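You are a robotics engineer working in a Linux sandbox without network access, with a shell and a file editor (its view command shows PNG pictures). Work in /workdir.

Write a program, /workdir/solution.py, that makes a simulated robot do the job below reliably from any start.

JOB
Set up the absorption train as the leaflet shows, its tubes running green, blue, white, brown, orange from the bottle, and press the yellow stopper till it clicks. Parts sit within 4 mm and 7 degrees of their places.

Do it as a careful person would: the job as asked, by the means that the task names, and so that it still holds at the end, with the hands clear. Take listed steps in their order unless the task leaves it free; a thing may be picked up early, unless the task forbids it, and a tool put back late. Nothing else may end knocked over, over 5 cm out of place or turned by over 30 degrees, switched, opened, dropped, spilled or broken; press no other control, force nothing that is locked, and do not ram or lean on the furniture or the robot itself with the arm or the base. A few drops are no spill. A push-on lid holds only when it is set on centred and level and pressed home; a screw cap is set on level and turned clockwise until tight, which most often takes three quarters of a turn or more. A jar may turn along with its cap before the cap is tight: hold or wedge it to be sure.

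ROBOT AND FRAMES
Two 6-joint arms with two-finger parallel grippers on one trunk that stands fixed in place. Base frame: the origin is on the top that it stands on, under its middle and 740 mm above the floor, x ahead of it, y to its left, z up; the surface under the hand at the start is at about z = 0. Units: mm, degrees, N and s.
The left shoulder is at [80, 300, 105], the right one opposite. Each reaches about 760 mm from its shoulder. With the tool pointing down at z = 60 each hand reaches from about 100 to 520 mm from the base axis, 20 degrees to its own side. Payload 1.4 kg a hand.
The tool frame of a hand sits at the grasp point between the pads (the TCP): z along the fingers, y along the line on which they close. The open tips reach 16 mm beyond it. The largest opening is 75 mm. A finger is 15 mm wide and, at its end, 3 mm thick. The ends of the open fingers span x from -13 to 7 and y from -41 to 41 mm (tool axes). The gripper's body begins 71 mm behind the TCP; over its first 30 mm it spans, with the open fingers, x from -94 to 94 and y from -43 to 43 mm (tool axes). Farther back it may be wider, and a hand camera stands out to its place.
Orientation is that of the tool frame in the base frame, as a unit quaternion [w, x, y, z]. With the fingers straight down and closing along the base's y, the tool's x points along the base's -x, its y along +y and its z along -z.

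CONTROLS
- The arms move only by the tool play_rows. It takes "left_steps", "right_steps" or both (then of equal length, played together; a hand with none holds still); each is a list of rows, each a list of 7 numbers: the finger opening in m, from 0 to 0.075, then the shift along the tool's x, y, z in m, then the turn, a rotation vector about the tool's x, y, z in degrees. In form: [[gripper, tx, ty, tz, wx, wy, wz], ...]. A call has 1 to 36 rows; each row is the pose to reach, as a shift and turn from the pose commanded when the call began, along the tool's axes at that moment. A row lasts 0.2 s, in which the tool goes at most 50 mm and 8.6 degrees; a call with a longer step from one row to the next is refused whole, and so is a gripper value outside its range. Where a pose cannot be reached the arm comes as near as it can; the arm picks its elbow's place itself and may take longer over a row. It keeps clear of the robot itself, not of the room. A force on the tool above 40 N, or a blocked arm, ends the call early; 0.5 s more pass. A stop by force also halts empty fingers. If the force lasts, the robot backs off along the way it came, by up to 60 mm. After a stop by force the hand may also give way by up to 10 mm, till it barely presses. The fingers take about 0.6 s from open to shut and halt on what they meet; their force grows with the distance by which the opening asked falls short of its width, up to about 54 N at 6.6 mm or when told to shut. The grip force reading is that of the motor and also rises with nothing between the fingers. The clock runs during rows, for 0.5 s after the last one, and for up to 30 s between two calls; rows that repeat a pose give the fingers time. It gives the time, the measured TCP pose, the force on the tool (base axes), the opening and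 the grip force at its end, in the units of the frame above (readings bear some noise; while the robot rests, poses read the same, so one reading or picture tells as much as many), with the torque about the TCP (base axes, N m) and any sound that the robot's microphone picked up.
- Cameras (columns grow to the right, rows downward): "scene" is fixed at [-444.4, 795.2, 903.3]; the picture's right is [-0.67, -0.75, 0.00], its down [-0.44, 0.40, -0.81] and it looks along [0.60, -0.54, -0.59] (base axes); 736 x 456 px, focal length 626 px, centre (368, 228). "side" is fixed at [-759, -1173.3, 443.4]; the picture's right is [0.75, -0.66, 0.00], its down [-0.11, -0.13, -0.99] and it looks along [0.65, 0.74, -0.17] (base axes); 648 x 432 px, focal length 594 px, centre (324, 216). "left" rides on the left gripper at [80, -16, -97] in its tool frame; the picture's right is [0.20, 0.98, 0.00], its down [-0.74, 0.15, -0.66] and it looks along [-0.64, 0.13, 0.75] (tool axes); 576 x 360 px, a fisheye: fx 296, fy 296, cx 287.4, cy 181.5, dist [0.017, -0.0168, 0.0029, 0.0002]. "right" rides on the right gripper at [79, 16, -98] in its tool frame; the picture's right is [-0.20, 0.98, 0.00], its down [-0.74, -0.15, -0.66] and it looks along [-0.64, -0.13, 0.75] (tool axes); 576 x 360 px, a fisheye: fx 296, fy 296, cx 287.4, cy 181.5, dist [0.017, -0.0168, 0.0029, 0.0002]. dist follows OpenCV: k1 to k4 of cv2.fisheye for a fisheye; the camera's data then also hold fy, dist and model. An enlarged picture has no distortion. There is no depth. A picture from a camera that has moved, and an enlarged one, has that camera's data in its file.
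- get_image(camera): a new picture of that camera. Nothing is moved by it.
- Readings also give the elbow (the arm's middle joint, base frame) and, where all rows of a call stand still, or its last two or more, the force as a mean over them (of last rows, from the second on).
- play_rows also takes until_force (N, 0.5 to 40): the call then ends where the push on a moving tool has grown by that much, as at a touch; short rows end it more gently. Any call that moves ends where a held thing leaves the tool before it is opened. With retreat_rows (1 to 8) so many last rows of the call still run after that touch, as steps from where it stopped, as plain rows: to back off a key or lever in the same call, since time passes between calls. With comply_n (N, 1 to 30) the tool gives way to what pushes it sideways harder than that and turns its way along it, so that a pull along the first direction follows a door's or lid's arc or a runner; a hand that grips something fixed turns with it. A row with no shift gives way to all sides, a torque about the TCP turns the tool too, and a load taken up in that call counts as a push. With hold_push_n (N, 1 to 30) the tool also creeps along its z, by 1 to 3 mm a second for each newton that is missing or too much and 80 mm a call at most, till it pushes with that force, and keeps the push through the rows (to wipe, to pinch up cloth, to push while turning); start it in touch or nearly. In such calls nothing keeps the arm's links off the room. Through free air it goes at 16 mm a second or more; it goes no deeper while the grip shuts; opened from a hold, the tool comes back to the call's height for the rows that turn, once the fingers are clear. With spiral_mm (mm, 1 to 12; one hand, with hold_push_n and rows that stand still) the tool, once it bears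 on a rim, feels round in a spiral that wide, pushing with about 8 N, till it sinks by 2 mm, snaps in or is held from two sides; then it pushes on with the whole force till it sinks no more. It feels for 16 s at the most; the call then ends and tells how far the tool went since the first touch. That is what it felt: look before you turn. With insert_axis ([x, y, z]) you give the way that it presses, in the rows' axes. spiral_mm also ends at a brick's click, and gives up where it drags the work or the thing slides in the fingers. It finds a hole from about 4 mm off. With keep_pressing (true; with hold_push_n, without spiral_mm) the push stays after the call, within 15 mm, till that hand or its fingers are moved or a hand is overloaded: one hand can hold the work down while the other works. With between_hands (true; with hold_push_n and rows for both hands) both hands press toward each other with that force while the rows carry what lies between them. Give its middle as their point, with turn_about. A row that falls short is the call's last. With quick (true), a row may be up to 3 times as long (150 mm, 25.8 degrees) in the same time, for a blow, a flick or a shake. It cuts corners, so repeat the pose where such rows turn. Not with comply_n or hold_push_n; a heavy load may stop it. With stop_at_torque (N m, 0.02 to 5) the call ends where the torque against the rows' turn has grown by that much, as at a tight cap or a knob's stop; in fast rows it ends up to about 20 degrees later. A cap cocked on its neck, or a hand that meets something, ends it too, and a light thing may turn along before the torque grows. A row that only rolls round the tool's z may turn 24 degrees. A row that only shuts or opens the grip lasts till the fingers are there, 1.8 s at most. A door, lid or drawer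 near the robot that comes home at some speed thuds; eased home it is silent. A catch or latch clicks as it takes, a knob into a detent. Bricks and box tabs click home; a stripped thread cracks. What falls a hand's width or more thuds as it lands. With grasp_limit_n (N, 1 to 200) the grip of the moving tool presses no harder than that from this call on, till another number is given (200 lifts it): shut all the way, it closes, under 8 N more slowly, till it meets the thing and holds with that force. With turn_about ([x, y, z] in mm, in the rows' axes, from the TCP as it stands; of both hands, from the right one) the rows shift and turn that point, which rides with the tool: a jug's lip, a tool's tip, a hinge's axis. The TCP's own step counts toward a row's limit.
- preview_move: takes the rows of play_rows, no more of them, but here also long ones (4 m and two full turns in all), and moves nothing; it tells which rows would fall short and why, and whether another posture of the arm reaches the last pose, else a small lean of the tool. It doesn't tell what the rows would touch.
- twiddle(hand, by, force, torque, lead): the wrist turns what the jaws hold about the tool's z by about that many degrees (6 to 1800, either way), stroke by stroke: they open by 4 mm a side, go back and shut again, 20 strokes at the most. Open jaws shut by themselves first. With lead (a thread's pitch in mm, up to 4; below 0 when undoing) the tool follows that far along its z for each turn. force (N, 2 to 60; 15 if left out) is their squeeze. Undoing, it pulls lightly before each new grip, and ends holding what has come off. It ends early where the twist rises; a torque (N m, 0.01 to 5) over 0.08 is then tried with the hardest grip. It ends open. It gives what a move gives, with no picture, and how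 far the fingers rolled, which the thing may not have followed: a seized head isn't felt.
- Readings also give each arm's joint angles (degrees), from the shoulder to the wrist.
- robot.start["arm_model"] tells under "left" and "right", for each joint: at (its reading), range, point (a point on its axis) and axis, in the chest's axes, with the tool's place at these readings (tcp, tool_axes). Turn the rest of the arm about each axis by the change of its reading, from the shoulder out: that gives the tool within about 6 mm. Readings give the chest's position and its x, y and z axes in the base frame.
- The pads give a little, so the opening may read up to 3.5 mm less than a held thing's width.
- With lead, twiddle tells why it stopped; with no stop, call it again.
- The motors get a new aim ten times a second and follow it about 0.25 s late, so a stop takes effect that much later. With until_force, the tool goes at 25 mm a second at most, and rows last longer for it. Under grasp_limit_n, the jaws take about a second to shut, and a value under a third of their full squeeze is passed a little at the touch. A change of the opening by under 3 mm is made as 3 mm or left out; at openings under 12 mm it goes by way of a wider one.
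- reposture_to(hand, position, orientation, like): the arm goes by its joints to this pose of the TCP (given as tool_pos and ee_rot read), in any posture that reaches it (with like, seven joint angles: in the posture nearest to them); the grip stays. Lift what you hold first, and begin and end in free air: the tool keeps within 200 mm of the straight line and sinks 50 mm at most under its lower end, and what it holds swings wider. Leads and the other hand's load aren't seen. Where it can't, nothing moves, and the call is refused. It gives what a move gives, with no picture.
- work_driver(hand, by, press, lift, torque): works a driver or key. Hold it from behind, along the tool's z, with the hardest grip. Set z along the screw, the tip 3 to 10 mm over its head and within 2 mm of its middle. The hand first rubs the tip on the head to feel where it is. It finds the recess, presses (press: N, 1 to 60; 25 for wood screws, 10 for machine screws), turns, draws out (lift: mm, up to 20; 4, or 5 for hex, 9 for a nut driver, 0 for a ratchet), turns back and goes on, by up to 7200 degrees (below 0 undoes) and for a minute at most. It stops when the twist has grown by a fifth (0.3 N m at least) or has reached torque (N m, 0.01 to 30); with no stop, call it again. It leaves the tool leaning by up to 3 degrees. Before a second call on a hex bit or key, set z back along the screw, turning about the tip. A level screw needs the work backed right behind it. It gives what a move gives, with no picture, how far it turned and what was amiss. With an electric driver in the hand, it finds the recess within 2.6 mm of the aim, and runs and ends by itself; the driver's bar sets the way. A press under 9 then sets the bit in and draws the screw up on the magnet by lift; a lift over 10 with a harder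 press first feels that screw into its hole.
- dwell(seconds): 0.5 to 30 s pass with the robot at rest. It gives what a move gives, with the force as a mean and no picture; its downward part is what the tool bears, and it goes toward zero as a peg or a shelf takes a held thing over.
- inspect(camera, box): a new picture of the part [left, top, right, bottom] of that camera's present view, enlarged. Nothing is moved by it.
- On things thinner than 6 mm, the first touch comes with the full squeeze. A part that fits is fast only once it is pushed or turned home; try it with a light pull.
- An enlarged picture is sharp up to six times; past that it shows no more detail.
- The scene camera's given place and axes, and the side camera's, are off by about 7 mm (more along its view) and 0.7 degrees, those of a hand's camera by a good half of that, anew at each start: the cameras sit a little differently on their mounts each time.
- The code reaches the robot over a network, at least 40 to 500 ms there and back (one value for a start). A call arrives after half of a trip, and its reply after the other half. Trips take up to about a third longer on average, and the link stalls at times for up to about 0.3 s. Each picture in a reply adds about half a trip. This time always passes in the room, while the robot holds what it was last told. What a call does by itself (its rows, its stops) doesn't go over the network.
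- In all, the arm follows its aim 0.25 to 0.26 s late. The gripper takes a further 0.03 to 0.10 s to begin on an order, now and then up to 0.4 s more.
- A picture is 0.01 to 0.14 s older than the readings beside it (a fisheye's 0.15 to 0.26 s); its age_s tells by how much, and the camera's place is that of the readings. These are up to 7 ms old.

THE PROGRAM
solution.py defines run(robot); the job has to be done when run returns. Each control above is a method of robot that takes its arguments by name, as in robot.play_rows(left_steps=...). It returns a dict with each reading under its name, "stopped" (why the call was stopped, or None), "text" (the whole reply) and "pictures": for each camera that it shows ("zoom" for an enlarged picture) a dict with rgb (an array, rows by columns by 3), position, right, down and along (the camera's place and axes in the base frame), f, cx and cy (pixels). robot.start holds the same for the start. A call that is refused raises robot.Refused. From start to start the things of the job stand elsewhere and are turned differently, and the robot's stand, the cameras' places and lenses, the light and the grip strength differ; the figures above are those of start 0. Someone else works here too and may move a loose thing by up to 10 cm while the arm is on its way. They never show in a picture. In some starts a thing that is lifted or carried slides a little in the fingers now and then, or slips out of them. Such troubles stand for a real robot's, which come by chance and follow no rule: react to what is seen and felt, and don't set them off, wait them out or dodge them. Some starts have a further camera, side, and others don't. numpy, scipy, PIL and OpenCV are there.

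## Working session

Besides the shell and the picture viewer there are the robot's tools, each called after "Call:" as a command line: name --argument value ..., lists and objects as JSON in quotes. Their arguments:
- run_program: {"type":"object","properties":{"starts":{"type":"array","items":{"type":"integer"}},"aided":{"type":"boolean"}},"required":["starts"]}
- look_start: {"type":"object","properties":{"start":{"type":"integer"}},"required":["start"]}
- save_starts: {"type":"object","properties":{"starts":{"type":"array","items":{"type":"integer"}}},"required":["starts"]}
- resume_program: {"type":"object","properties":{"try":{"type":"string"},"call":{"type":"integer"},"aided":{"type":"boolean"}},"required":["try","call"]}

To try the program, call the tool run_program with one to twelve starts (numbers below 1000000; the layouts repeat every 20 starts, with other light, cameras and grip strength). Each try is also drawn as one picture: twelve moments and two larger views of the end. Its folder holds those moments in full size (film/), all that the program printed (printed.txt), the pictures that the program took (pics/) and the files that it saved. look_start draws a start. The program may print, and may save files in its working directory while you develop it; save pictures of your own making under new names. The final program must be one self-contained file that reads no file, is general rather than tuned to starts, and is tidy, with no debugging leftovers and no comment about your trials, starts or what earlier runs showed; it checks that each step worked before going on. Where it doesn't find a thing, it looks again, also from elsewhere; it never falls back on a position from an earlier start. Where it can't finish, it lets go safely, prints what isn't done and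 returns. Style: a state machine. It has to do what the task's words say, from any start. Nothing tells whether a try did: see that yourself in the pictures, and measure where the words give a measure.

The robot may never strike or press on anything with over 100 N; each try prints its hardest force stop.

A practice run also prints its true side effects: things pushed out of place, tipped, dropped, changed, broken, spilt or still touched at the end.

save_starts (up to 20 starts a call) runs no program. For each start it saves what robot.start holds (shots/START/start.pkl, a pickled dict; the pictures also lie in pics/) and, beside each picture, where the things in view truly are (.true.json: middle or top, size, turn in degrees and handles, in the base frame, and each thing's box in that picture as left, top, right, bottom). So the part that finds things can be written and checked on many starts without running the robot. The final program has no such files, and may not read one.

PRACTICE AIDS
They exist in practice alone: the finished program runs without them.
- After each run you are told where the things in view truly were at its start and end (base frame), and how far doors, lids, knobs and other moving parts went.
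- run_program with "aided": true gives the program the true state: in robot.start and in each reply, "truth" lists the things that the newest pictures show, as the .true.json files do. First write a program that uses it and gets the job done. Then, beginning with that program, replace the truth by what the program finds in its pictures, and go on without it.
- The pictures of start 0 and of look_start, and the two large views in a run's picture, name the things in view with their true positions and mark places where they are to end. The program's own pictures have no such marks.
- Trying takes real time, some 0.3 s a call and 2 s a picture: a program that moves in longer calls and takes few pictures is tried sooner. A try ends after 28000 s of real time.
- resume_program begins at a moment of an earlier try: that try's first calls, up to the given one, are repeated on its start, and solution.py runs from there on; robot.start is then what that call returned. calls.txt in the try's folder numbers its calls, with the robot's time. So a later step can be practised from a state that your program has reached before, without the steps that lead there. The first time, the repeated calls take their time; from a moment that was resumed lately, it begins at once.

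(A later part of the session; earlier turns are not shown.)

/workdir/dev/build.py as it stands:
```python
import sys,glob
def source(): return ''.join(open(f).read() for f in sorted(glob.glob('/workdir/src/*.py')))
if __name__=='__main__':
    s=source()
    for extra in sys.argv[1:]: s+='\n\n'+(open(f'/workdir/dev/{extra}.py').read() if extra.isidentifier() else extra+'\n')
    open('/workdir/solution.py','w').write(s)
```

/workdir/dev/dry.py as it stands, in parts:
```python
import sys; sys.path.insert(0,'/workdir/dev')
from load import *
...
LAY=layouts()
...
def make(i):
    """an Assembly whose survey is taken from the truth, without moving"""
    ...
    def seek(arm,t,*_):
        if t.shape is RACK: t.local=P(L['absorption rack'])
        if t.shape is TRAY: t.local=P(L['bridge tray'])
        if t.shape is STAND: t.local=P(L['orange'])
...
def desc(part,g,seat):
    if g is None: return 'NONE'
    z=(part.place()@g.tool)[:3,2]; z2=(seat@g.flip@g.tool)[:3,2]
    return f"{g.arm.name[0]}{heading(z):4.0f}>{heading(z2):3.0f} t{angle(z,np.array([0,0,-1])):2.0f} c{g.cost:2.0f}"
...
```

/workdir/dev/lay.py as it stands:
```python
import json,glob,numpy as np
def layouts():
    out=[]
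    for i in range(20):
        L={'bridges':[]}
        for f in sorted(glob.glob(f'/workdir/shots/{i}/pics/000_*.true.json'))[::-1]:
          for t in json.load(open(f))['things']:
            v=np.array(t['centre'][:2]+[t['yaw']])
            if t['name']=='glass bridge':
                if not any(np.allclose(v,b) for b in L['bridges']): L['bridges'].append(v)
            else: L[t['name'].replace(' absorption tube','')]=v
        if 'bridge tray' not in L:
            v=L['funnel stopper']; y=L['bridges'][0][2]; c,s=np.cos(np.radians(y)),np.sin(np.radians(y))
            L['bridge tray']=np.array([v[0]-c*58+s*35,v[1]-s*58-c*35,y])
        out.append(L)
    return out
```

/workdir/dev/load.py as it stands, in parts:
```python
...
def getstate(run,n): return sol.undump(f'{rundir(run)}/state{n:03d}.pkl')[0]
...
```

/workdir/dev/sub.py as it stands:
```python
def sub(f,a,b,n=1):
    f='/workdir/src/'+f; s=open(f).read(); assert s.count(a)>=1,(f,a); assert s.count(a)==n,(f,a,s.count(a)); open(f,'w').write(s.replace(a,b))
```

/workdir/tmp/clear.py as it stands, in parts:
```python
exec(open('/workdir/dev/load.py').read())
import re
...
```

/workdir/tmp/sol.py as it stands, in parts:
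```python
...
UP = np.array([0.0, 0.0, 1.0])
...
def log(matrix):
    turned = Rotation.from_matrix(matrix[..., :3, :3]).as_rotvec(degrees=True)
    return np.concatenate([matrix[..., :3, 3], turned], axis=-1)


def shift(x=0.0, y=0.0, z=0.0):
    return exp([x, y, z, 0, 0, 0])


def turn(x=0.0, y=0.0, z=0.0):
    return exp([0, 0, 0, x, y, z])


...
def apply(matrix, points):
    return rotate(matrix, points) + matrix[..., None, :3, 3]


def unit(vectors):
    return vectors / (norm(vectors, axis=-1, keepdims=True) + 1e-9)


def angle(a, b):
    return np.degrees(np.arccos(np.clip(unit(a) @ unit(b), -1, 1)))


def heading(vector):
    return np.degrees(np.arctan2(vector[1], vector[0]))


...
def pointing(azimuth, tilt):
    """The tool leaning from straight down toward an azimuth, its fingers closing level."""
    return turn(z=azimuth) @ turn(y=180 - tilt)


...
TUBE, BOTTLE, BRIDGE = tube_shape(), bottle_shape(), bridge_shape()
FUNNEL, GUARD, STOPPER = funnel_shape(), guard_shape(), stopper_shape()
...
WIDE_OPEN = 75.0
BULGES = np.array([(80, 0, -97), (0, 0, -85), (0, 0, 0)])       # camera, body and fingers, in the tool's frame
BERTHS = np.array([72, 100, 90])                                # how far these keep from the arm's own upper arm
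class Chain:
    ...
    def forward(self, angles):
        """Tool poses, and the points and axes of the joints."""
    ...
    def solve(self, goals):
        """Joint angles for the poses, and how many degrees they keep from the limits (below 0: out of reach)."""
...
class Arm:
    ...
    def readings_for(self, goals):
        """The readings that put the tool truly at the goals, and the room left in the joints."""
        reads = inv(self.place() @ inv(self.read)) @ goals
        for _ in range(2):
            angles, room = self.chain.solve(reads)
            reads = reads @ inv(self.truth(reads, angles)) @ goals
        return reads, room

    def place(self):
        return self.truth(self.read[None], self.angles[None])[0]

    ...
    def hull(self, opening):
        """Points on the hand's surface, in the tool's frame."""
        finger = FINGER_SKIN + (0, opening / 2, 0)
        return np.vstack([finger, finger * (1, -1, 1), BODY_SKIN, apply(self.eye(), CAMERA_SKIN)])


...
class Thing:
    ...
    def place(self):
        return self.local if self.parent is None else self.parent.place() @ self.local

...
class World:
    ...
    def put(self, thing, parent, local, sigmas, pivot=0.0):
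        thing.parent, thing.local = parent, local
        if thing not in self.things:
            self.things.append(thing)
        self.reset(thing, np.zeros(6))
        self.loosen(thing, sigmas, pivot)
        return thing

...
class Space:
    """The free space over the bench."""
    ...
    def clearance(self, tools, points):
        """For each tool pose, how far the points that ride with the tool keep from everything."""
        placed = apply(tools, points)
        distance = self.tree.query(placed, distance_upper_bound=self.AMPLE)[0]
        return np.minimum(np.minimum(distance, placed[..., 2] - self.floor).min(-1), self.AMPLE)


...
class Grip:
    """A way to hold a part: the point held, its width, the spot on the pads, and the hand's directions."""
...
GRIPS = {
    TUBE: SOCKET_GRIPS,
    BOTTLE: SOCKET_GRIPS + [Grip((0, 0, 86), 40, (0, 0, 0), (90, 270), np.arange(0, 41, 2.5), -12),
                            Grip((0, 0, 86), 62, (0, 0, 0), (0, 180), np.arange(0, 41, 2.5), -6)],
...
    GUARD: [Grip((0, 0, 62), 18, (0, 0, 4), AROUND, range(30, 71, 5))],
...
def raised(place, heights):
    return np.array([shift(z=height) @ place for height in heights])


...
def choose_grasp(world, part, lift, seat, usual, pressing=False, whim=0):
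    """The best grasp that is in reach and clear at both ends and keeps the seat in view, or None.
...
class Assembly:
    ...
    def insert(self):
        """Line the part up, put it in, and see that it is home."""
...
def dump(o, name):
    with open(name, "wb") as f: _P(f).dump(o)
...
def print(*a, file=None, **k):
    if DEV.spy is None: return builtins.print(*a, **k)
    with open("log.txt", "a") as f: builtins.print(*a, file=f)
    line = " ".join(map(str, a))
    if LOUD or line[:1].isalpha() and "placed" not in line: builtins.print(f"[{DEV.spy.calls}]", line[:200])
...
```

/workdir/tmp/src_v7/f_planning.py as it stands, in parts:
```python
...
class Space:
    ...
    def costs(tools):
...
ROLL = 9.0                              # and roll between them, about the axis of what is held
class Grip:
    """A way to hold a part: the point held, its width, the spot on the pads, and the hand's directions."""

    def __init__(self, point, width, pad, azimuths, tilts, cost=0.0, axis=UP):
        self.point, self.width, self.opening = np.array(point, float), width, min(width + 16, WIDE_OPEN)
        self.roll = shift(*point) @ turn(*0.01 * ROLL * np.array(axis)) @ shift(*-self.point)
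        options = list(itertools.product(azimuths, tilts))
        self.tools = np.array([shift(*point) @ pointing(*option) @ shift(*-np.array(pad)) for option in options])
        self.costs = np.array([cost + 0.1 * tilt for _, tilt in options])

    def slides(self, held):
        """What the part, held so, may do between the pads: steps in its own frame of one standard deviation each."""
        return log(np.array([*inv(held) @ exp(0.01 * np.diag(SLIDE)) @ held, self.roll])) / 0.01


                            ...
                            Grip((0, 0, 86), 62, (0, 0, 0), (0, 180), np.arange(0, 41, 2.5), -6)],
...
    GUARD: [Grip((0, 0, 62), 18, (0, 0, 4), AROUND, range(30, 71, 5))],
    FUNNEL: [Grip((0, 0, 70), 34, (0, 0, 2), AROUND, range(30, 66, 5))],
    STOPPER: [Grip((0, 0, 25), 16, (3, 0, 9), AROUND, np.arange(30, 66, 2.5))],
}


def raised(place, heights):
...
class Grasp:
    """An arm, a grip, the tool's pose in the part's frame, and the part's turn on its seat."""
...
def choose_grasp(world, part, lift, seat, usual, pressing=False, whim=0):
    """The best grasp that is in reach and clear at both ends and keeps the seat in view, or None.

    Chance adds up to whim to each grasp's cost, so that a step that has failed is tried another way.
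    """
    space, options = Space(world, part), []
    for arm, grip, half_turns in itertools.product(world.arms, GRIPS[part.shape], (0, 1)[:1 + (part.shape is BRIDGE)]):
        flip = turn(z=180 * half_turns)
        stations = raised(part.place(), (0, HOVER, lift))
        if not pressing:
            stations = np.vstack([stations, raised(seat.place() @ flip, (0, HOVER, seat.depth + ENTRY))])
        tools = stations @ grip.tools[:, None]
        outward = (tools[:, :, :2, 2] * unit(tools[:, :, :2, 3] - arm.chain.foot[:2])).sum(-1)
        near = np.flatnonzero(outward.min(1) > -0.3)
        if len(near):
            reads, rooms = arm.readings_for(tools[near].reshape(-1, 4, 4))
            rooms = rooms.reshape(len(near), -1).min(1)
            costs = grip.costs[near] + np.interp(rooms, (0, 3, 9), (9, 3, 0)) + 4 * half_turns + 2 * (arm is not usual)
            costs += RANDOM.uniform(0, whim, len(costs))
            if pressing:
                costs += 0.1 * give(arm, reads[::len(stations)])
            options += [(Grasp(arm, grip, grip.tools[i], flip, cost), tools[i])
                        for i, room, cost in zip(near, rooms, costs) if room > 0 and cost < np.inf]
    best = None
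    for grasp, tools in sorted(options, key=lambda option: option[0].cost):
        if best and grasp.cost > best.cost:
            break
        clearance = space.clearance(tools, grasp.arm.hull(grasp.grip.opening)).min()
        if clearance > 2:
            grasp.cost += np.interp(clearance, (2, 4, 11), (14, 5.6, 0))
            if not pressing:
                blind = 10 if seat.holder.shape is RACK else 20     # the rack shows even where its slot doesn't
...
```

```bash
cd /workdir && cat > tmp/synth2.py <<'E'
import sys; sys.path.insert(0,'/workdir/dev')
import dry
from dry import *
for dx,dy,rack in eval(sys.argv[1]):
    LAY[0]={'bridge tray':np.array([355+dx,-260+dy,-90]),'absorption rack':np.array(rack),'orange':np.array([396+dx,385+dy,-90])}
    a=make(0); print(dx,dy,rack)
    B=[st.part for st in a.steps if st.part.shape is BRIDGE]
    for st in a.steps[:11]:
        if st.part.shape is BRIDGE:
            t=time.time(); row=[]
            for b in B:
                if b.parent is not a.tray: row.append(' '*21); continue
                g=choose_grasp(a.world,b,st.lift,st.seat,a.arm); row.append(f'{desc(b,g,st.seat.place()):21s}')
            print(f'  {st.part.name[:12]:12s}',' | '.join(row),'%.1fs'%(time.time()-t))
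        a.world.put(st.part,st.seat.holder,st.seat.local,np.ones(6))
E
python3 tmp/synth2.py "[(-100,0,(218,71,-94)),(-100,-50,(198,-3,-95)),(-100,100,(202,149,-94)),(0,100,(320,174,-96)),(-100,-100,(213,-35,-86))]"
```

```text
-100 0 (218, 71, -94)
  green-blue b l -90>-94 t43 c17     | r -90> 86 t35 c10     | l -90>-94 t38 c17     | r  90> 86 t35 c 6     | l -90>-94 t35 c 4     0.9s
  white-brown                        | r -90> 86 t35 c10     | l -90>-94 t38 c17     | r  90> 86 t35 c 6     | l -90>-94 t35 c 4     0.5s
  bottle-green                       |                       | l -90>-94 t38 c19     | r  90> 86 t35 c 6     | r  90> 86 t35 c 6     0.2s
  blue-white b                       |                       |                       | r  90> 86 t35 c 6     | l -90>-94 t35 c 4     0.2s
  brown-orange                       |                       |                       |                       | l -90>-94 t35 c 4     0.1s
-100 -50 (198, -3, -95)
  green-blue b l -90>-95 t55 c23     | r -90> 85 t35 c10     | NONE                  | r  90> 85 t35 c 6     | l -90>-95 t43 c 4     0.4s
  white-brown                        | r -90> 85 t35 c10     | NONE                  | r  90> 85 t35 c 6     | l -90>-95 t41 c 5     0.4s
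  bottle-green                       |                       | NONE                  | r  90> 85 t35 c 6     | l -90>-95 t43 c 4     0.3s
  blue-white b                       |                       |                       | r  90> 85 t35 c 6     | l -90>-95 t41 c 5     0.2s
  brown-orange                       |                       |                       |                       | l -90>-95 t41 c 5     0.1s
-100 100 (202, 149, -94)
  green-blue b NONE                  | r  90> 86 t40 c 6     | r  90> 86 t39 c 7     | r  90> 86 t39 c 7     | r  90> 86 t40 c 6     0.3s
  white-brown                        | l -90>-94 t35 c 4     | r  90> 86 t35 c 6     | r  90> 86 t35 c 6     | l -90>-94 t35 c 4     0.3s
  bottle-green                       |                       | r  90> 86 t48 c 7     | r  90> 86 t48 c 7     | r  90> 86 t46 c 7     0.2s
  blue-white b                       |                       |                       | r  90> 86 t35 c 6     | l -90>-94 t35 c 4     0.2s
  brown-orange                       |                       |                       |                       | l -90>-94 t35 c 4     0.0s
0 100 (320, 174, -96)
  green-blue b r  90> 84 t55 c 9     | r  90> 84 t55 c 9     | r  90> 84 t55 c21     | r  90> 84 t55 c21     | r  90> 84 t53 c16     0.5s
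  white-brown                        | l -90>-96 t39 c 5     | r  90> 84 t39 c 6     | r  90> 84 t38 c 6     | l -90>-96 t38 c 4     0.5s
  bottle-green                       |                       | r  90> 84 t58 c24     | r  90> 84 t58 c24     | r  90> 84 t58 c24     0.2s
  blue-white b                       |                       |                       | r  90> 84 t44 c 6     | r  90> 84 t44 c 6     0.1s
  brown-orange                       |                       |                       |                       | l -90>-96 t35 c 4     0.0s
-100 -100 (213, -35, -86)
  green-blue b r -90> 94 t35 c12     | r -90> 94 t35 c10     | l -90>-86 t44 c 4     | r  90> 94 t35 c 9     | r  90> 94 t35 c 6     0.3s
  white-brown                        | r -90> 94 t35 c10     | l -90>-86 t43 c 6     | r  90> 94 t35 c 9     | r  90> 94 t35 c 6     0.3s
  bottle-green                       |                       | l -90>-86 t44 c 4     | r  90> 94 t35 c 9     | r  90> 94 t35 c 6     0.2s
  blue-white b                       |                       |                       | r  90> 94 t35 c 9     | r  90> 94 t35 c 6     0.2s
  brown-orange                       |                       |                       |                       | r  90> 94 t35 c 6     0.1s
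```

```bash
cd /workdir && cat > tmp/synth3.py <<'E'
import sys; sys.path.insert(0,'/workdir/dev')
import dry
from dry import *
GRIPS[BRIDGE].append(Grip((0, 0, 44), 13, (-3, 0, 2), (0, 180), np.arange(10, 34, 2.5), 10, axis=(1, 0, 0)))
exec(open('/workdir/tmp/synth2.py').read().split('from dry import *')[1])
E
python3 tmp/synth3.py "[(-100,0,(218,71,-94)),(-100,-50,(198,-3,-95)),(-100,-50,(220,20,-85)),(-100,100,(202,149,-94))]" | grep -E "^-|green-blue|bottle-green"
```

```text
-100 0 (218, 71, -94)
  green-blue b l -90>-94 t43 c17     | r -90> 86 t35 c10     | l -90>-94 t25 c12     | r  90> 86 t35 c 6     | l -90>-94 t35 c 4     1.3s
  bottle-green                       |                       | l -90>-94 t25 c15     | r  90> 86 t35 c 6     | r  90> 86 t35 c 6     0.5s
-100 -50 (198, -3, -95)
  green-blue b l -90>-95 t55 c23     | r -90> 85 t35 c10     | NONE                  | r  90> 85 t35 c 6     | l -90>-95 t43 c 4     0.8s
  bottle-green                       |                       | NONE                  | r  90> 85 t35 c 6     | l -90>-95 t43 c 4     0.5s
-100 -50 (220, 20, -85)
  green-blue b l -90>-85 t55 c23     | r -90> 95 t35 c10     | l -90>-85 t35 c 4     | r  90> 95 t35 c 6     | r  90> 95 t35 c 6     0.8s
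  bottle-green                       |                       | l -90>-85 t35 c 4     | r  90> 95 t35 c 6     | r  90> 95 t35 c 6     0.5s
-100 100 (202, 149, -94)
  green-blue b NONE                  | r  90> 86 t40 c 6     | r  90> 86 t39 c 7     | r  90> 86 t39 c 7     | r  90> 86 t40 c 6     0.7s
  bottle-green                       |                       | r  90> 86 t48 c 7     | r  90> 86 t48 c 7     | r  90> 86 t46 c 7     0.4s
```

```bash
cd /workdir && cat > tmp/synth.py <<'E'
import sys; sys.path.insert(0,'/workdir/dev')
import dry
from dry import *
rng=np.random.default_rng(int(sys.argv[1])); n=0
for dx,dy in eval(sys.argv[2]):
    u=lambda a: a*rng.uniform(-1,1)
    LAY[0]={'bridge tray':np.array([355+dx,-260+dy,-90]),'absorption rack':np.array([310+dx+u(15),60+dy+u(15),-90+u(6)]),'orange':np.array([396+dx+u(15),385+dy+u(15),-90+u(4)])}
    a=make(0); out=[]
    for st in a.steps:
        g=choose_grasp(a.world,st.part,st.lift,st.seat,a.arm,st.pressing); a.arm=g.arm if g else a.arm
        if g is None or g.cost>(22 if st.pressing else 15) or (st.part.shape is BOTTLE and g.grip.width<30): out.append(st.name[8:20]+":"+desc(st.part,g,st.seat.place()))
        a.world.put(st.part,st.seat.holder,st.seat.local,np.ones(6))
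    n+=1
    if out: print(dx,dy,LAY[0]['absorption rack'].round(),LAY[0]['orange'].round(),' | '.join(out),flush=True)
print(n,'layouts')
E
(python3 tmp/synth.py 1 "[(0,0),(-50,0),(-50,-50),(-50,50),(-50,100),(-100,-100),(0,100),(0,50)]*7" > tmp/s1.txt &  python3 tmp/synth.py 2 "[(0,-50),(0,-100),(-50,-100),(-100,-50),(-100,0),(-100,50),(-100,100)]*7" > tmp/s2.txt; wait); sort tmp/s1.txt; sort tmp/s2.txt
```

```text
-100 -100 [197. -53. -93.] [285. 300. -94.] the bottle:l -34>-33 t25 c17 | the bottle-g:NONE
-100 -100 [198. -49. -93.] [290. 279. -89.] the bottle-g:NONE
-100 -100 [199. -43. -92.] [307. 283. -93.] the bottle-g:NONE
-100 -100 [200. -40. -94.] [303. 278. -93.] the bottle-g:NONE
-100 -100 [206. -40. -96.] [296. 299. -92.] the bottle:l -32>-36 t25 c16 | the bottle-g:NONE
-100 -100 [210. -52. -89.] [304. 288. -87.] the bottle-g:l -90>-89 t40 c15
-100 -100 [220. -28. -88.] [288. 293. -92.] the bottle:l -32>-28 t25 c17
0 100 [324. 168. -87.] [404. 488. -87.] the bottle-g:r  90> 93 t58 c24
56 layouts
-100 -50 [196.   5. -87.] [306. 330. -87.] the green-bl:l -90>-87 t55 c23 | the bottle-g:l -90>-87 t36 c19
-100 -50 [200.   0. -89.] [284. 321. -87.] the bottle:l -27>-29 t25 c17 | the green-bl:l -90>-89 t55 c23 | the bottle-g:NONE
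-100 -50 [201.   3. -90.] [306. 324. -86.] the green-bl:l -90>-90 t55 c23 | the bottle-g:NONE
-100 -50 [202.  -3. -94.] [292. 323. -93.] the bottle:l -25>-26 t25 c16 | the green-bl:l -90>-94 t55 c23 | the bottle-g:NONE
-100 -50 [207.   1. -92.] [296. 347. -88.] the bottle:l -13>-17 t30 c11 | the green-bl:l -90>-92 t55 c23 | the bottle-g:NONE
-100 -50 [213.   4. -85.] [310. 322. -92.] the bottle:l -17>-10 t25 c 5 | the green-bl:l -90>-85 t55 c23
-100 -50 [224.  -5. -87.] [303. 347. -92.] the green-bl:l -90>-87 t55 c23
-100 0 [196.  64. -90.] [288. 386. -91.] the green-bl:l -90>-90 t43 c17 | the bottle-g:NONE
-100 0 [197.  61. -93.] [294. 377. -87.] the green-bl:l -90>-93 t43 c17 | the bottle-g:NONE
-100 0 [198.  59. -90.] [300. 385. -87.] the green-bl:l -90>-90 t43 c17 | the bottle-g:NONE
-100 0 [205.  73. -90.] [302. 373. -93.] the green-bl:l -90>-90 t43 c17 | the bottle-g:NONE
-100 0 [212.  68. -95.] [287. 384. -89.] the green-bl:l -90>-95 t43 c17 | the bottle-g:l -90>-95 t39 c22
-100 0 [216.  52. -95.] [303. 371. -88.] the green-bl:l -90>-95 t43 c17 | the bottle-g:l -90>-95 t35 c19
-100 0 [223.  52. -88.] [292. 391. -93.] the green-bl:l -90>-88 t43 c17
-100 100 [198. 153. -89.] [293. 483. -88.] the bottle:l  17> 16 t30 c17 |  the stopper:r  61> 61 t65 c38
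-100 100 [200. 157. -89.] [310. 491. -88.] the bottle:l  17> 16 t30 c10 | the green-bl:NONE |  the stopper:r  68> 68 t65 c39
-100 100 [201. 159. -94.] [305. 488. -92.] the bottle:l  21> 19 t30 c 8 | the green-bl:NONE |  the stopper:r  71> 71 t65 c39
-100 100 [205. 160. -95.] [290. 492. -93.] the green-bl:NONE |  the stopper:r  70> 70 t65 c40
-100 100 [210. 163. -86.] [294. 497. -89.] the bottle:l  16> 19 t30 c10 |  the stopper:r  72> 72 t65 c40
-100 100 [214. 150. -93.] [286. 475. -92.] the green-bl:NONE |  the stopper:r  65> 65 t65 c39
-100 100 [216. 162. -95.] [290. 498. -88.] the green-bl:NONE |  the stopper:r  70> 70 t65 c41
-100 50 [201. 122. -88.] [306. 439. -91.]  the stopper:r 107>107 t65 c35
-100 50 [204. 110. -85.] [288. 434. -91.]  the stopper:r 110>110 t65 c33
-100 50 [204. 123. -95.] [294. 433. -88.]  the stopper:r 100>100 t65 c35
-100 50 [209. 113. -88.] [302. 447. -92.]  the stopper:r 107>107 t65 c33
-100 50 [215. 123. -92.] [300. 427. -86.]  the stopper:r  43> 43 t65 c35
-100 50 [218. 112. -89.] [296. 449. -92.]  the stopper:r  39> 39 t65 c34
-100 50 [222. 121. -86.] [283. 449. -89.]  the stopper:r 101>101 t65 c35
49 layouts
```

```bash
cd /workdir && cat > tmp/synth4.py <<'E'
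import sys; sys.path.insert(0,'/workdir/dev')
import dry
from dry import *
dx,dy,rack=eval(sys.argv[1])
LAY[0]={'bridge tray':np.array([355+dx,-260+dy,-90]),'absorption rack':np.array(rack),'orange':np.array([396+dx,385+dy,-90])}
a=make(0)
for st in a.steps[:8]: a.world.put(st.part,st.seat.holder,st.seat.local,np.ones(6))
st=a.steps[8]; part=st.part; space=Space(a.world,part); print(part.place()[:3,3],st.seat.place()[:3,3])
grip=Grip((0, 0, 44), 13, (-3, 0, 2), (0, 180,90,270), np.arange(0, 61, 10))
for arm in a.world.arms:
  for k,tool in enumerate(grip.tools):
    if k>=14: continue
    T=raised(part.place(),(0,30))@tool; z=T[0,:3,2]
    rooms=arm.readings_for(T)[1]; c=space.clearance(T,arm.hull(29))
    out=''
    for fl in (0,180):
        S=raised(st.seat.place()@turn(z=fl),(0,30))@tool
        out+=f' | place{fl} room {arm.readings_for(S)[1].round(0)} clear {space.clearance(S,arm.hull(29)).round(0)}'
    if rooms.min()>-12: print(arm.name[0],'az %4.0f tilt %2.0f'%(heading(T[0,:3,1])-90,angle(z,-UP)),'pick room',rooms.round(0),'clear',c.round(0),out)
E
python3 tmp/synth4.py "(-100,-100,(199,-43,-92))"; python3 tmp/synth4.py "(-100,0,(198,59,-90))"
```

```text
[ 170. -302.    5.] [183.5  57.6 125. ]
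l az  -90 tilt 40 pick room [8. 3.] clear [1. 2.]  | place0 room [36. 30.] clear [22. 22.] | place180 room [-44. -44.] clear [12. 22.]
l az  -90 tilt 50 pick room [28. 23.] clear [1. 2.]  | place0 room [45. 39.] clear [22. 22.] | place180 room [-48. -53.] clear [ 2. 16.]
l az  -90 tilt 60 pick room [46. 42.] clear [0. 1.]  | place0 room [40. 47.] clear [21. 22.] | place180 room [-53. -93.] clear [2. 1.]
r az  -90 tilt  0 pick room [-2.  2.] clear [18. 22.]  | place0 room [-43. -43.] clear [17. 22.] | place180 room [-12. -30.] clear [21. 22.]
r az  -90 tilt 10 pick room [-2.  2.] clear [ 5. 22.]  | place0 room [-45. -45.] clear [20. 22.] | place180 room [ 5. -4.] clear [21. 22.]
r az  -90 tilt 20 pick room [-1.  2.] clear [1. 4.]  | place0 room [-47. -30.] clear [21. 22.] | place180 room [19. 11.] clear [20. 22.]
r az  -90 tilt 30 pick room [-0.  2.] clear [1. 2.]  | place0 room [-30. -30.] clear [22. 22.] | place180 room [33. 26.] clear [17. 22.]
r az -270 tilt  0 pick room [-2.  2.] clear [18. 22.]  | place0 room [-12. -30.] clear [21. 22.] | place180 room [-43. -43.] clear [17. 22.]
r az -270 tilt 10 pick room [-2.  2.] clear [18. 22.]  | place0 room [ 5. -4.] clear [21. 22.] | place180 room [-45. -45.] clear [20. 22.]
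r az -270 tilt 20 pick room [-1.  2.] clear [19. 22.]  | place0 room [19. 11.] clear [20. 22.] | place180 room [-47. -30.] clear [21. 22.]
r az -270 tilt 30 pick room [-0. -0.] clear [20. 22.]  | place0 room [33. 26.] clear [17. 22.] | place180 room [-30. -30.] clear [22. 22.]
[ 170. -202.    5.] [179. 159. 125.]
l az  -90 tilt 20 pick room [11.  5.] clear [ 4. 11.]  | place0 room [11.  4.] clear [21. 22.] | place180 room [-27. -27.] clear [20. 22.]
l az  -90 tilt 30 pick room [32. 26.] clear [1. 3.]  | place0 room [14.  8.] clear [22. 22.] | place180 room [-34. -34.] clear [17. 22.]
l az  -90 tilt 40 pick room [53. 47.] clear [1. 5.]  | place0 room [17. 11.] clear [22. 22.] | place180 room [-39. -39.] clear [12. 22.]
l az  -90 tilt 50 pick room [71. 68.] clear [1. 2.]  | place0 room [17. 11.] clear [22. 22.] | place180 room [-45. -45.] clear [ 2. 16.]
l az  -90 tilt 60 pick room [59. 62.] clear [1. 1.]  | place0 room [13.  8.] clear [21. 22.] | place180 room [-49. -49.] clear [2. 1.]
r az  -90 tilt  0 pick room [1. 1.] clear [22. 22.]  | place0 room [-46. -30.] clear [17. 22.] | place180 room [-30. -30.] clear [21. 22.]
r az  -90 tilt 10 pick room [-11. -11.] clear [ 4. 22.]  | place0 room [-30. -30.] clear [20. 22.] | place180 room [-30. -30.] clear [21. 22.]
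r az -270 tilt  0 pick room [15. 19.] clear [22. 22.]  | place0 room [-30. -30.] clear [21. 22.] | place180 room [-46. -30.] clear [17. 22.]
r az -270 tilt 10 pick room [10. 15.] clear [22. 22.]  | place0 room [-30. -30.] clear [21. 22.] | place180 room [-30. -30.] clear [20. 22.]
r az -270 tilt 20 pick room [ 5. 10.] clear [22. 22.]  | place0 room [ -1. -30.] clear [20. 22.] | place180 room [-30. -30.] clear [21. 22.]
r az -270 tilt 30 pick room [1. 6.] clear [19. 22.]  | place0 room [18.  8.] clear [17. 22.] | place180 room [-30. -30.] clear [22. 22.]
r az -270 tilt 40 pick room [-1.  2.] clear [18. 20.]  | place0 room [38. 28.] clear [14. 22.] | place180 room [-30. -30.] clear [22. 22.]
r az -270 tilt 50 pick room [-3. -1.] clear [14. 14.]  | place0 room [59. 49.] clear [10. 22.] | place180 room [-30. -30.] clear [22. 22.]
r az -270 tilt 60 pick room [-2. -2.] clear [ 1. 14.]  | place0 room [67. 70.] clear [ 2. 22.] | place180 room [-30. -30.] clear [21. 22.]
```

```bash
cd /workdir && cat >> tmp/synth4.py <<'E'
arm=a.right; print(arm.chain.limits.T)
for tilt in (10,20,30,35,40):
  for pad in (2,8):
    T=part.place()@Grip((0, 0, 44), 13, (-3, 0, pad), (180,), [tilt]).tools
    ang,room=arm.chain.solve(T); tools, points, _ = arm.chain.forward(ang)
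    spots, upper = apply(tools, BULGES) - points[:, 1:2], unit(points[:, 2:3] - points[:, 1:2])
    gaps = norm(spots - (spots * upper).sum(-1, keepdims=True).clip(0, 260) * upper, axis=2) - BERTHS
    print(tilt,pad,ang.round(0),room.round(1),gaps.round(0))
E
python3 tmp/synth4.py "(-100,-100,(199,-43,-92))" | tail -12
```

```text
[[-148.  -88.    2.  -88.    2. -118.]
 [ 173.  118.  175.   88.  178.  118.]]
10 2 [[  5. -38. 146.  71.  80. -85.]] [-1.5] [[67. -3. 15.]]
10 8 [[  4. -38. 144.  73.  80. -86.]] [-0.5] [[69. -1. 13.]]
20 2 [[ -11.  -36.  145.   75.   70. -101.]] [-0.8] [[71. -2. 16.]]
20 8 [[ -12.  -36.  144.   76.   70. -103.]] [0.3] [[72.  1. 13.]]
30 2 [[ -25.  -29.  144.   79.   63. -118.]] [-0.] [[76.  1. 17.]]
30 8 [[ -26.  -29.  143.   80.   63. -119.]] [-1.4] [[77.  4. 15.]]
35 2 [[ -31.  -25.  144.   81.   60. -126.]] [-7.8] [[79.  3. 18.]]
35 8 [[ -32.  -25.  142.   83.   61. -127.]] [-9.2] [[80.  6. 16.]]
40 2 [[ -36.  -20.  143.   83.   58. -133.]] [-15.1] [[82.  6. 19.]]
40 8 [[ -37.  -20.  142.   85.   59. -134.]] [-16.5] [[84.  8. 17.]]
```

```bash
cd /workdir && head -30 tmp/pv.py; ls runs | grep -v _start | head; grep -l preview runs/*/calls.txt
```

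```text
import sys; sys.path.insert(0,'/workdir/dev')
from load import *
D=pickle.load(open('runs/026_start8/pv.pkl','rb'))
a=getstate('22.8',28); arm=a.left
arm.errors[:]=0
def seg(p,a,b):
    t=np.clip((p-a)@(b-a)/((b-a)@(b-a)),0,1); return norm(p-a-t[...,None]*(b-a),axis=-1)
rows=[]
for P,q,t in D[:270]:
    T,pts,ax=arm.chain.forward(q[None]); pts=pts[0]
    cam=(P@arm.eye())[:3,3]; tip=P[:3,3]; bod=apply(P,np.array([[0,0,-85.]]))[0]
    foot=arm.chain.foot
    rows.append(('body' in t, seg(cam,pts[1],pts[2]), seg(cam,foot,foot+(0,0,105)), norm(cam-pts[1]), seg(tip,foot,foot+(0,0,105)), seg(bod,foot,foot+(0,0,105)),seg(bod,pts[1],pts[2]),*q))
R=np.array(rows,float); np.set_printoptions(precision=0,linewidth=200,threshold=10000)
print(pts)
R=R[np.argsort(R[:,1])]
print(R[(R[:,0]>0)|(R[:,1]<100)|(R[:,5]<100)])
runs/025_start8/calls.txt
runs/026_start8/calls.txt
runs/029_start8/calls.txt
runs/031_start10/calls.txt
```

```bash
cd /workdir && cat > dev/exp.py <<'E'
def experiment(a):
    arm = a.right; rng = np.random.default_rng(1); out = []
    P = np.array([shift(*arm.chain.foot) @ turn(z=rng.uniform(-60, 60)) @ shift(rng.uniform(75, 150), 0, rng.uniform(35, 130))
         @ pointing(rng.choice([0, 0, 90, -90, 45, -45]) + rng.uniform(-25, 25), rng.uniform(0, 40)) for _ in range(4000)])
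    q, room = arm.chain.solve(P)
    inside = np.c_[q - arm.chain.limits[:, 0], arm.chain.limits[:, 1] - q].min(1) > 1
    for k in np.flatnonzero(inside & (room > -14) & (room < 3))[:300]:
        row = np.r_[0.029, log(inv(arm.read) @ P[k]) / (1000, 1000, 1000, 1, 1, 1)].tolist()
        try: t = a.hands.robot.preview_move(right_steps=[row])["text"]
        except Exception as e: t = "refused " + str(e)
        out.append((P[k], q[k], t))
    pickle.dump(out, open("pv.pkl", "wb")); builtins.print(len(out), out[0][2][:300])
E
python3 dev/build.py tail exp
```

```text
(no output)
```

Call:
run_program --starts '[8]' --aided true

```text
start 8: the program ran to its end; ended at 72 s after 300 calls; force stops 0; side effects: none; picture: runs/050_start8/film.png
truly, at the start (base frame, mm): absorption rack middle [213.0, -35.0, 41.0], turned -86.0 degrees; two-necked bottle middle [186.0, 289.0, 64.0], turned -91.0 degrees; green absorption tube middle [305.0, 240.0, 63.0], turned -89.0 degrees; blue absorption tube middle [301.0, 378.0, 63.0], turned -88.0 degrees; white absorption tube middle [307.0, 194.0, 63.0], turned -88.0 degrees; brown absorption tube middle [303.0, 332.0, 63.0], turned -88.0 degrees; orange absorption tube middle [302.0, 286.0, 63.0], turned -88.0 degrees; glass bridge middle [170.0, -302.0, 30.0], turned -90.0 degrees; glass bridge middle [170.0, -418.0, 30.0], turned -90.0 degrees; glass bridge middle [230.0, -302.0, 30.0], turned -90.0 degrees; glass bridge middle [230.0, -418.0, 30.0], turned -90.0 degrees; glass bridge middle [290.0, -302.0, 30.0], turned -90.0 degrees; guard tube middle [350.0, -410.0, 49.0], turned -90.0 degrees; dropping funnel middle [350.0, -310.0, 57.0], turned -90.0 degrees; funnel stopper middle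 [290.0, -418.0, 21.0], turned 90.0 degrees; absorption tube tray middle [253.0, 285.0, 27.0], turned -88.0 degrees
truly, at the end (base frame, mm): absorption rack middle [213.0, -35.0, 41.0], turned -86.0 degrees; two-necked bottle middle [186.0, 289.0, 64.0], turned -91.0 degrees; green absorption tube middle [305.0, 240.0, 63.0], turned -89.0 degrees; blue absorption tube middle [301.0, 378.0, 63.0], turned -88.0 degrees; white absorption tube middle [307.0, 194.0, 63.0], turned -88.0 degrees; brown absorption tube middle [303.0, 332.0, 63.0], turned -88.0 degrees; orange absorption tube middle [302.0, 286.0, 63.0], turned -88.0 degrees; glass bridge middle [170.0, -302.0, 30.0], turned -90.0 degrees; glass bridge middle [170.0, -418.0, 30.0], turned -90.0 degrees; glass bridge middle [230.0, -302.0, 30.0], turned -90.0 degrees; glass bridge middle [230.0, -418.0, 30.0], turned -90.0 degrees; glass bridge middle [290.0, -302.0, 30.0], turned -90.0 degrees; guard tube middle [350.0, -410.0, 49.0], turned -90.0 degrees; dropping funnel middle [350.0, -310.0, 57.0], turned -90.0 degrees; funnel stopper middle [290.0, -418.0, 21.0], turned 90.0 degrees; absorption tube tray middle [253.0, 285.0, 27.0], turned -88.0 degrees
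300 every row is in reach
[300] real 1.525772429
```

```bash
cd /workdir && cat > tmp/pv2.py <<'E'
exec(open('/workdir/dev/load.py').read())
import collections,re
D=pickle.load(open('runs/050_start8/pv.pkl','rb'))
arm=getstate('49.68',0).right
print(collections.Counter(re.sub(r'[\d.]+','#',t)[:130] for _,_,t in D).most_common(6))
q=np.array([d[1] for d in D]); bad=np.array(['every row is in reach' not in d[2] for d in D])
tools, points, _ = arm.chain.forward(q)
spots, upper = apply(tools, BULGES) - points[:, 1:2], unit(points[:, 2:3] - points[:, 1:2])
gaps = norm(spots - (spots * upper).sum(-1, keepdims=True).clip(0, 260) * upper, axis=2) - BERTHS
room=gaps.min(1)/2; which=gaps.argmin(1)
for w in range(3):
    print('term',w,[(lo,int(bad[m].sum()),int(m.sum())) for lo in range(-14,3,2) for m in [(which==w)&(room>=lo)&(room<lo+2)]])
np.set_printoptions(precision=0)
for k in np.flatnonzero(bad)[np.argsort(-room[bad])][:12]: print(gaps[k],q[k],D[k][2][:110])
E
python3 tmp/pv2.py
```

```text
[("right hand would fall short: row # (row #: the arm would meet the robot's body; short by # mm and # degrees; no clear posture reac", 171), ('every row is in reach', 85), ("right hand would fall short: row # (row #: the arm would meet the robot's body; short by # mm and # degrees; another posture of th", 43), ('right hand would fall short: row # (row #: joint # at its end (# is at the shoulder); short by # mm and # degrees; another posture', 1)]
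term 0 [(-14, 17, 19), (-12, 13, 16), (-10, 18, 24), (-8, 7, 12), (-6, 6, 15), (-4, 9, 13), (-2, 2, 7), (0, 0, 7), (2, 1, 6)]
term 1 [(-14, 11, 12), (-12, 12, 12), (-10, 16, 17), (-8, 11, 12), (-6, 12, 13), (-4, 8, 11), (-2, 9, 14), (0, 11, 13), (2, 1, 4)]
term 2 [(-14, 8, 9), (-12, 7, 8), (-10, 4, 7), (-8, 8, 9), (-6, 6, 8), (-4, 5, 5), (-2, 6, 7), (0, 1, 6), (2, 1, 3)]
[108.  57.  36.] [  38.  -27.  125.   86.   67. -101.] right hand would fall short: row 1 (row 1: joint 4 at its end (1 is at the shoulder); short by 84.0 mm and 39.
[60. 30. 30.] [ 87. -31. 132.  86. 128. 101.] right hand would fall short: row 1 (row 1: the arm would meet the robot's body; short by 161.0 mm and 20.0 deg
[91. 14.  9.] [  -6.  -33.  139.   82.   72. -116.] right hand would fall short: row 1 (row 1: the arm would meet the robot's body; short by 21.0 mm and 10.0 degr
[43.  6.  8.] [-67. -40. 138.  79.  63. -82.] right hand would fall short: row 1 (row 1: the arm would meet the robot's body; short by 7.0 mm and 1.0 degree
[ 5. 33. 34.] [ 66. -44. 131.  69. 103.  27.] right hand would fall short: row 1 (row 1: the arm would meet the robot's body; short by 90.0 mm and 12.0 degr
[44. 11.  5.] [ 65. -33. 137.  74.  87. -51.] right hand would fall short: row 1 (row 1: the arm would meet the robot's body; short by 108.0 mm and 42.0 deg
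[43.  4.  6.] [ 18. -40. 138.  79.  63. -83.] right hand would fall short: row 1 (row 1: the arm would meet the robot's body; short by 65.0 mm and 25.0 degr
[39.  4. 32.] [-66. -29. 145.  62.  93.  53.] right hand would fall short: row 1 (row 1: the arm would meet the robot's body; short by 10.0 mm and 7.0 degre
[53.  3. 18.] [ -8. -33. 143.  69.  88. -61.] right hand would fall short: row 1 (row 1: the arm would meet the robot's body; short by 16.0 mm and 5.0 degre
[28.  2. 48.] [ 36. -40. 149.  60.  57. -69.] right hand would fall short: row 1 (row 1: the arm would meet the robot's body; short by 127.0 mm and 42.0 deg
[23.  2. 20.] [ 73. -41. 139.  79. 129.  86.] right hand would fall short: row 1 (row 1: the arm would meet the robot's body; short by 140.0 mm and 21.0 deg
[50.  2. 37.] [ 26. -34. 147.  67. 122.  89.] right hand would fall short: row 1 (row 1: the arm would meet the robot's body; short by 18.0 mm and 6.0 degre
```

```bash
cd /workdir && python3 - <<'E'
import sys; sys.path.insert(0,'/workdir/dev')
from sub import sub
sub('f_planning.py','''    """A way to hold a part: the point held, its width, the spot on the pads, and the hand's directions."""

    def __init__(self, point, width, pad, azimuths, tilts, cost=0.0, axis=UP):
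        self.point, self.width, self.opening = np.array(point, float), width, min(width + 16, WIDE_OPEN)
        self.roll = shift(*point) @ turn(*0.01 * ROLL * np.array(axis)) @ shift(*-self.point)
        options = list(itertools.product(azimuths, tilts))
        self.tools = np.array([shift(*point) @ pointing(*option) @ shift(*-np.array(pad)) for option in options])
''','''    """A way to hold a part: the point held, its width, the spot on the pads, and the hand's directions.

    What is held is round about the axis, so the hand may be swung about it, and the part may roll.
    """

    def __init__(self, point, width, pad, azimuths, tilts, cost=0.0, axis=UP, swing=0.0):
        self.point, self.width, self.opening = np.array(point, float), width, min(width + 16, WIDE_OPEN)
        self.roll = shift(*point) @ turn(*0.01 * ROLL * np.array(axis)) @ shift(*-self.point)
        options, held = list(itertools.product(azimuths, tilts)), shift(*point) @ turn(*swing * np.array(axis))
        self.tools = np.array([held @ pointing(*option) @ shift(*-np.array(pad)) for option in options])
''')
sub('f_planning.py','''    BRIDGE: [Grip((0, 0, 44), 13, (-3, 0, 2), (0, 180), np.arange(35, 61, 1.25), axis=(1, 0, 0))],
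''','''    BRIDGE: [Grip((0, 0, 44), 13, (-3, 0, 2), (0, 180), tilts, cost + 0.5 * abs(swing), (1, 0, 0), swing)
             for tilts, cost in ((np.arange(35, 61, 1.25), 0), (range(15, 35, 4), 8)) for swing in range(-18, 19, 6)],
''')
E
(python3 tmp/synth.py 1 "[(-100,-100)]*14+[(0,100)]*7" > tmp/s1.txt &  python3 tmp/synth.py 2 "[(-100,-50),(-100,0),(-100,100)]*7" > tmp/s2.txt; wait); sort tmp/s1.txt; sort tmp/s2.txt
```

```text
-100 -100 [196. -39. -90.] [283. 289. -87.] the bottle-g:r 102>101 t28 c18
-100 -100 [199. -30. -88.] [305. 276. -88.] the bottle-g:r 102>104 t28 c18
-100 -100 [201. -47. -87.] [289. 285. -86.] the bottle-g:l -77>-74 t43 c17
-100 -100 [201. -53. -86.] [307. 296. -90.] the bottle-g:l -83>-79 t42 c15
-100 -100 [203. -55. -88.] [303. 295. -92.] the bottle-g:r 102>103 t28 c18
-100 -100 [205. -31. -92.] [295. 274. -91.] the bottle-g:r 102> 99 t28 c18
-100 -100 [210. -26. -94.] [309. 279. -91.] the bottle-g:r 102> 97 t28 c18
-100 -100 [220. -28. -88.] [288. 293. -92.] the bottle:l -32>-28 t25 c17
-100 -100 [220. -43. -89.] [282. 293. -90.] the bottle:r  75> 76 t50 c17
-100 -100 [222. -42. -89.] [282. 290. -87.] the bottle:r  63> 61 t50 c17
21 layouts
-100 -50 [203.   4. -86.] [284. 338. -88.] the bottle:l -21>-19 t25 c17 | the green-bl:r-107> 77 t37 c18
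-100 -50 [207.   1. -92.] [296. 347. -88.] the bottle:l -13>-17 t30 c11 | the green-bl:r-107> 72 t37 c18
-100 -50 [207.  24. -89.] [304. 332. -92.] the bottle:l -17>-14 t25 c 5 | the green-bl:r-107> 75 t37 c18
-100 -50 [210.  13. -86.] [294. 347. -89.] the bottle:l -14>-11 t30 c11 | the green-bl:r-107> 78 t37 c18
-100 -50 [212.  18. -95.] [287. 334. -89.] the bottle:l -21>-28 t25 c17 | the green-bl:r-107> 68 t37 c18
-100 -50 [218.  12. -89.] [296. 349. -92.] the green-bl:r-107> 75 t37 c18
-100 -50 [224.   8. -92.] [282. 332. -91.] the bottle:l -16>-17 t25 c17 | the green-bl:r-107> 71 t37 c18
-100 0 [200.  50. -89.] [284. 371. -87.] the green-bl:l -83>-82 t43 c16
-100 0 [201.  47. -93.] [301. 387. -93.] the green-bl:l -83>-86 t43 c16
-100 0 [205.  73. -90.] [302. 373. -93.] the green-bl:l -83>-84 t43 c16
-100 0 [211.  45. -94.] [287. 383. -92.] the green-bl:l -83>-88 t43 c16
-100 0 [216.  62. -95.] [290. 398. -88.] the green-bl:l -83>-89 t43 c16
-100 0 [220.  60. -88.] [291. 386. -92.] the green-bl:l -83>-81 t43 c16
-100 0 [222.  71. -86.] [283. 399. -89.] the green-bl:l -83>-80 t43 c16
-100 100 [195. 154. -96.] [306. 473. -94.] the bottle:l  19> 17 t30 c 8 |  the stopper:r  62> 62 t65 c38
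-100 100 [198. 146. -88.] [295. 497. -87.] the bottle:l  10> 10 t30 c11 |  the stopper:r  55> 55 t65 c37
-100 100 [198. 153. -89.] [293. 483. -88.] the bottle:l  17> 16 t30 c17 |  the stopper:r  61> 61 t65 c38
-100 100 [198. 159. -90.] [300. 485. -87.] the bottle:l  18> 15 t25 c17 |  the stopper:r  75> 75 t65 c39
-100 100 [201. 172. -88.] [306. 489. -91.] the bottle:l  22> 25 t30 c17 |  the stopper:r  77> 77 t65 c42
-100 100 [208. 165. -91.] [300. 499. -89.]  the stopper:r  74> 74 t65 c41
-100 100 [213. 154. -85.] [310. 472. -92.] the bottle:l   5> 12 t25 c10 |  the stopper:r  65> 65 t65 c39
21 layouts
```

```bash
cd /workdir && python3 - <<'E'
import sys; sys.path.insert(0,'/workdir/dev')
from sub import sub
sub('f_planning.py','''    for arm, grip, half_turns in itertools.product(world.arms, GRIPS[part.shape], (0, 1)[:1 + (part.shape is BRIDGE)]):
        flip = turn(z=180 * half_turns)
''','''    for arm, grip, (turned, cost) in itertools.product(world.arms, GRIPS[part.shape], TURNS.get(part.shape, [(0, 0)])):
        flip = turn(z=turned)
''')
sub('f_planning.py','''            costs = grip.costs[near] + np.interp(rooms, (0, 3, 9), (9, 3, 0)) + 4 * half_turns + 2 * (arm is not usual)
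''','''            costs = cost + grip.costs[near] + np.interp(rooms, (0, 3, 9), (9, 3, 0)) + 2 * (arm is not usual)
''')
sub('f_planning.py','''            options += [(Grasp(arm, grip, grip.tools[i], flip, cost), tools[i])
                        for i, room, cost in zip(near, rooms, costs) if room > 0 and cost < np.inf]
''','''            options += [(Grasp(arm, grip, grip.tools[i], flip, total), tools[i])
                        for i, room, total in zip(near, rooms, costs) if room > 0 and total < np.inf]
''')
sub('f_planning.py','''np.arange(30, 66, 2.5))],
}
''','''np.arange(30, 66, 2.5))],
}
TURNS = {BRIDGE: [(0, 0), (180, 4)], STOPPER: [(0, 0), (-45, 12), (45, 12)]}    # how a part may be seated, at what cost
''')
E
(python3 tmp/synth.py 1 "[(-100,50),(-100,100)]*4" > tmp/s1.txt & (time python3 dev/dry.py 0 5 8 9 11 16 17) > tmp/s2.txt 2>&1; wait); cat tmp/s1.txt tmp/s2.txt; python3 dev/build.py tail "GRIPS[BOTTLE] = SOCKET_GRIPS" "STOP_AT = lambda s, n: s.step.part.shape is TUBE"
```

```text
-100 50 [210. 124. -94.] [309. 429. -91.]  the stopper:r 101>101 t65 c35
-100 100 [220. 157. -89.] [282. 493. -90.]  the stopper:r  76> 76 t65 c40
-100 50 [205. 119. -92.] [295. 424. -91.]  the stopper:r  43> 43 t65 c34
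-100 100 [201. 153. -87.] [289. 485. -86.] the bottle:l  19> 18 t30 c17 |  the stopper:r  63> 63 t65 c38
-100 50 [224. 117. -90.] [289. 425. -86.]  the stopper:r  45> 45 t65 c35
-100 100 [210. 148. -89.] [304. 488. -87.]  the stopper:r  61> 61 t65 c38
-100 50 [196. 111. -90.] [283. 439. -87.]  the stopper:r  45> 45 t63 c33
-100 100 [213. 153. -86.] [296. 485. -88.] the bottle:l  10> 12 t25 c 9 |  the stopper:r  64> 64 t65 c38
8 layouts
 0 b:l   2> -2 t13 c-7 | g:r  90> 88 t35 c10 | f:r  60> 58 t50 c12 | s:r  60> 58 t58 c10 | s:l -47>-47 t35 c17
 5 b:l   0> -2 t10 c-7 | g:r -90> 88 t35 c10 | f:r  60> 58 t40 c 4 | s:r  68> 66 t48 c 7 | s:l -47>-47 t35 c18
 8 b:l -88>-86 t 5 c 3 | o:l -50>-49 t35 c11 | g:r -90> 94 t35 c12 | b:r  90> 94 t35 c 9 | f:r  45> 49 t30 c 3 | s:r  52> 56 t38 c 6 | s:l -49>-49 t35 c18
 9 b:l   0> -1 t10 c-8 | b:r  88> 89 t55 c 8 | f:l -47>-46 t40 c 6 | s:l -47>-46 t45 c 6 | s:l  -8> -8 t33 c15
11 b:l   0>  4 t15 c-7 | f:l -37>-33 t30 c 5 | s:l -22>-19 t45 c 6 | s:l -34>-34 t58 c18
16 b:l  -1> -2 t10 c-7 | b:r  90> 88 t56 c13 | f:l -45>-47 t40 c 6 | s:l -37>-39 t45 c 7 | s:l  -9> -9 t35 c16
17 b:l  -3>  4 t 8 c-6 | g:r -90> 94 t35 c10 | f:r  60> 64 t40 c 4 | s:r  60> 64 t45 c 7 | s:l -56>-56 t35 c18

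real	1m44.784s
user	1m44.001s
sys	0m0.090s
```

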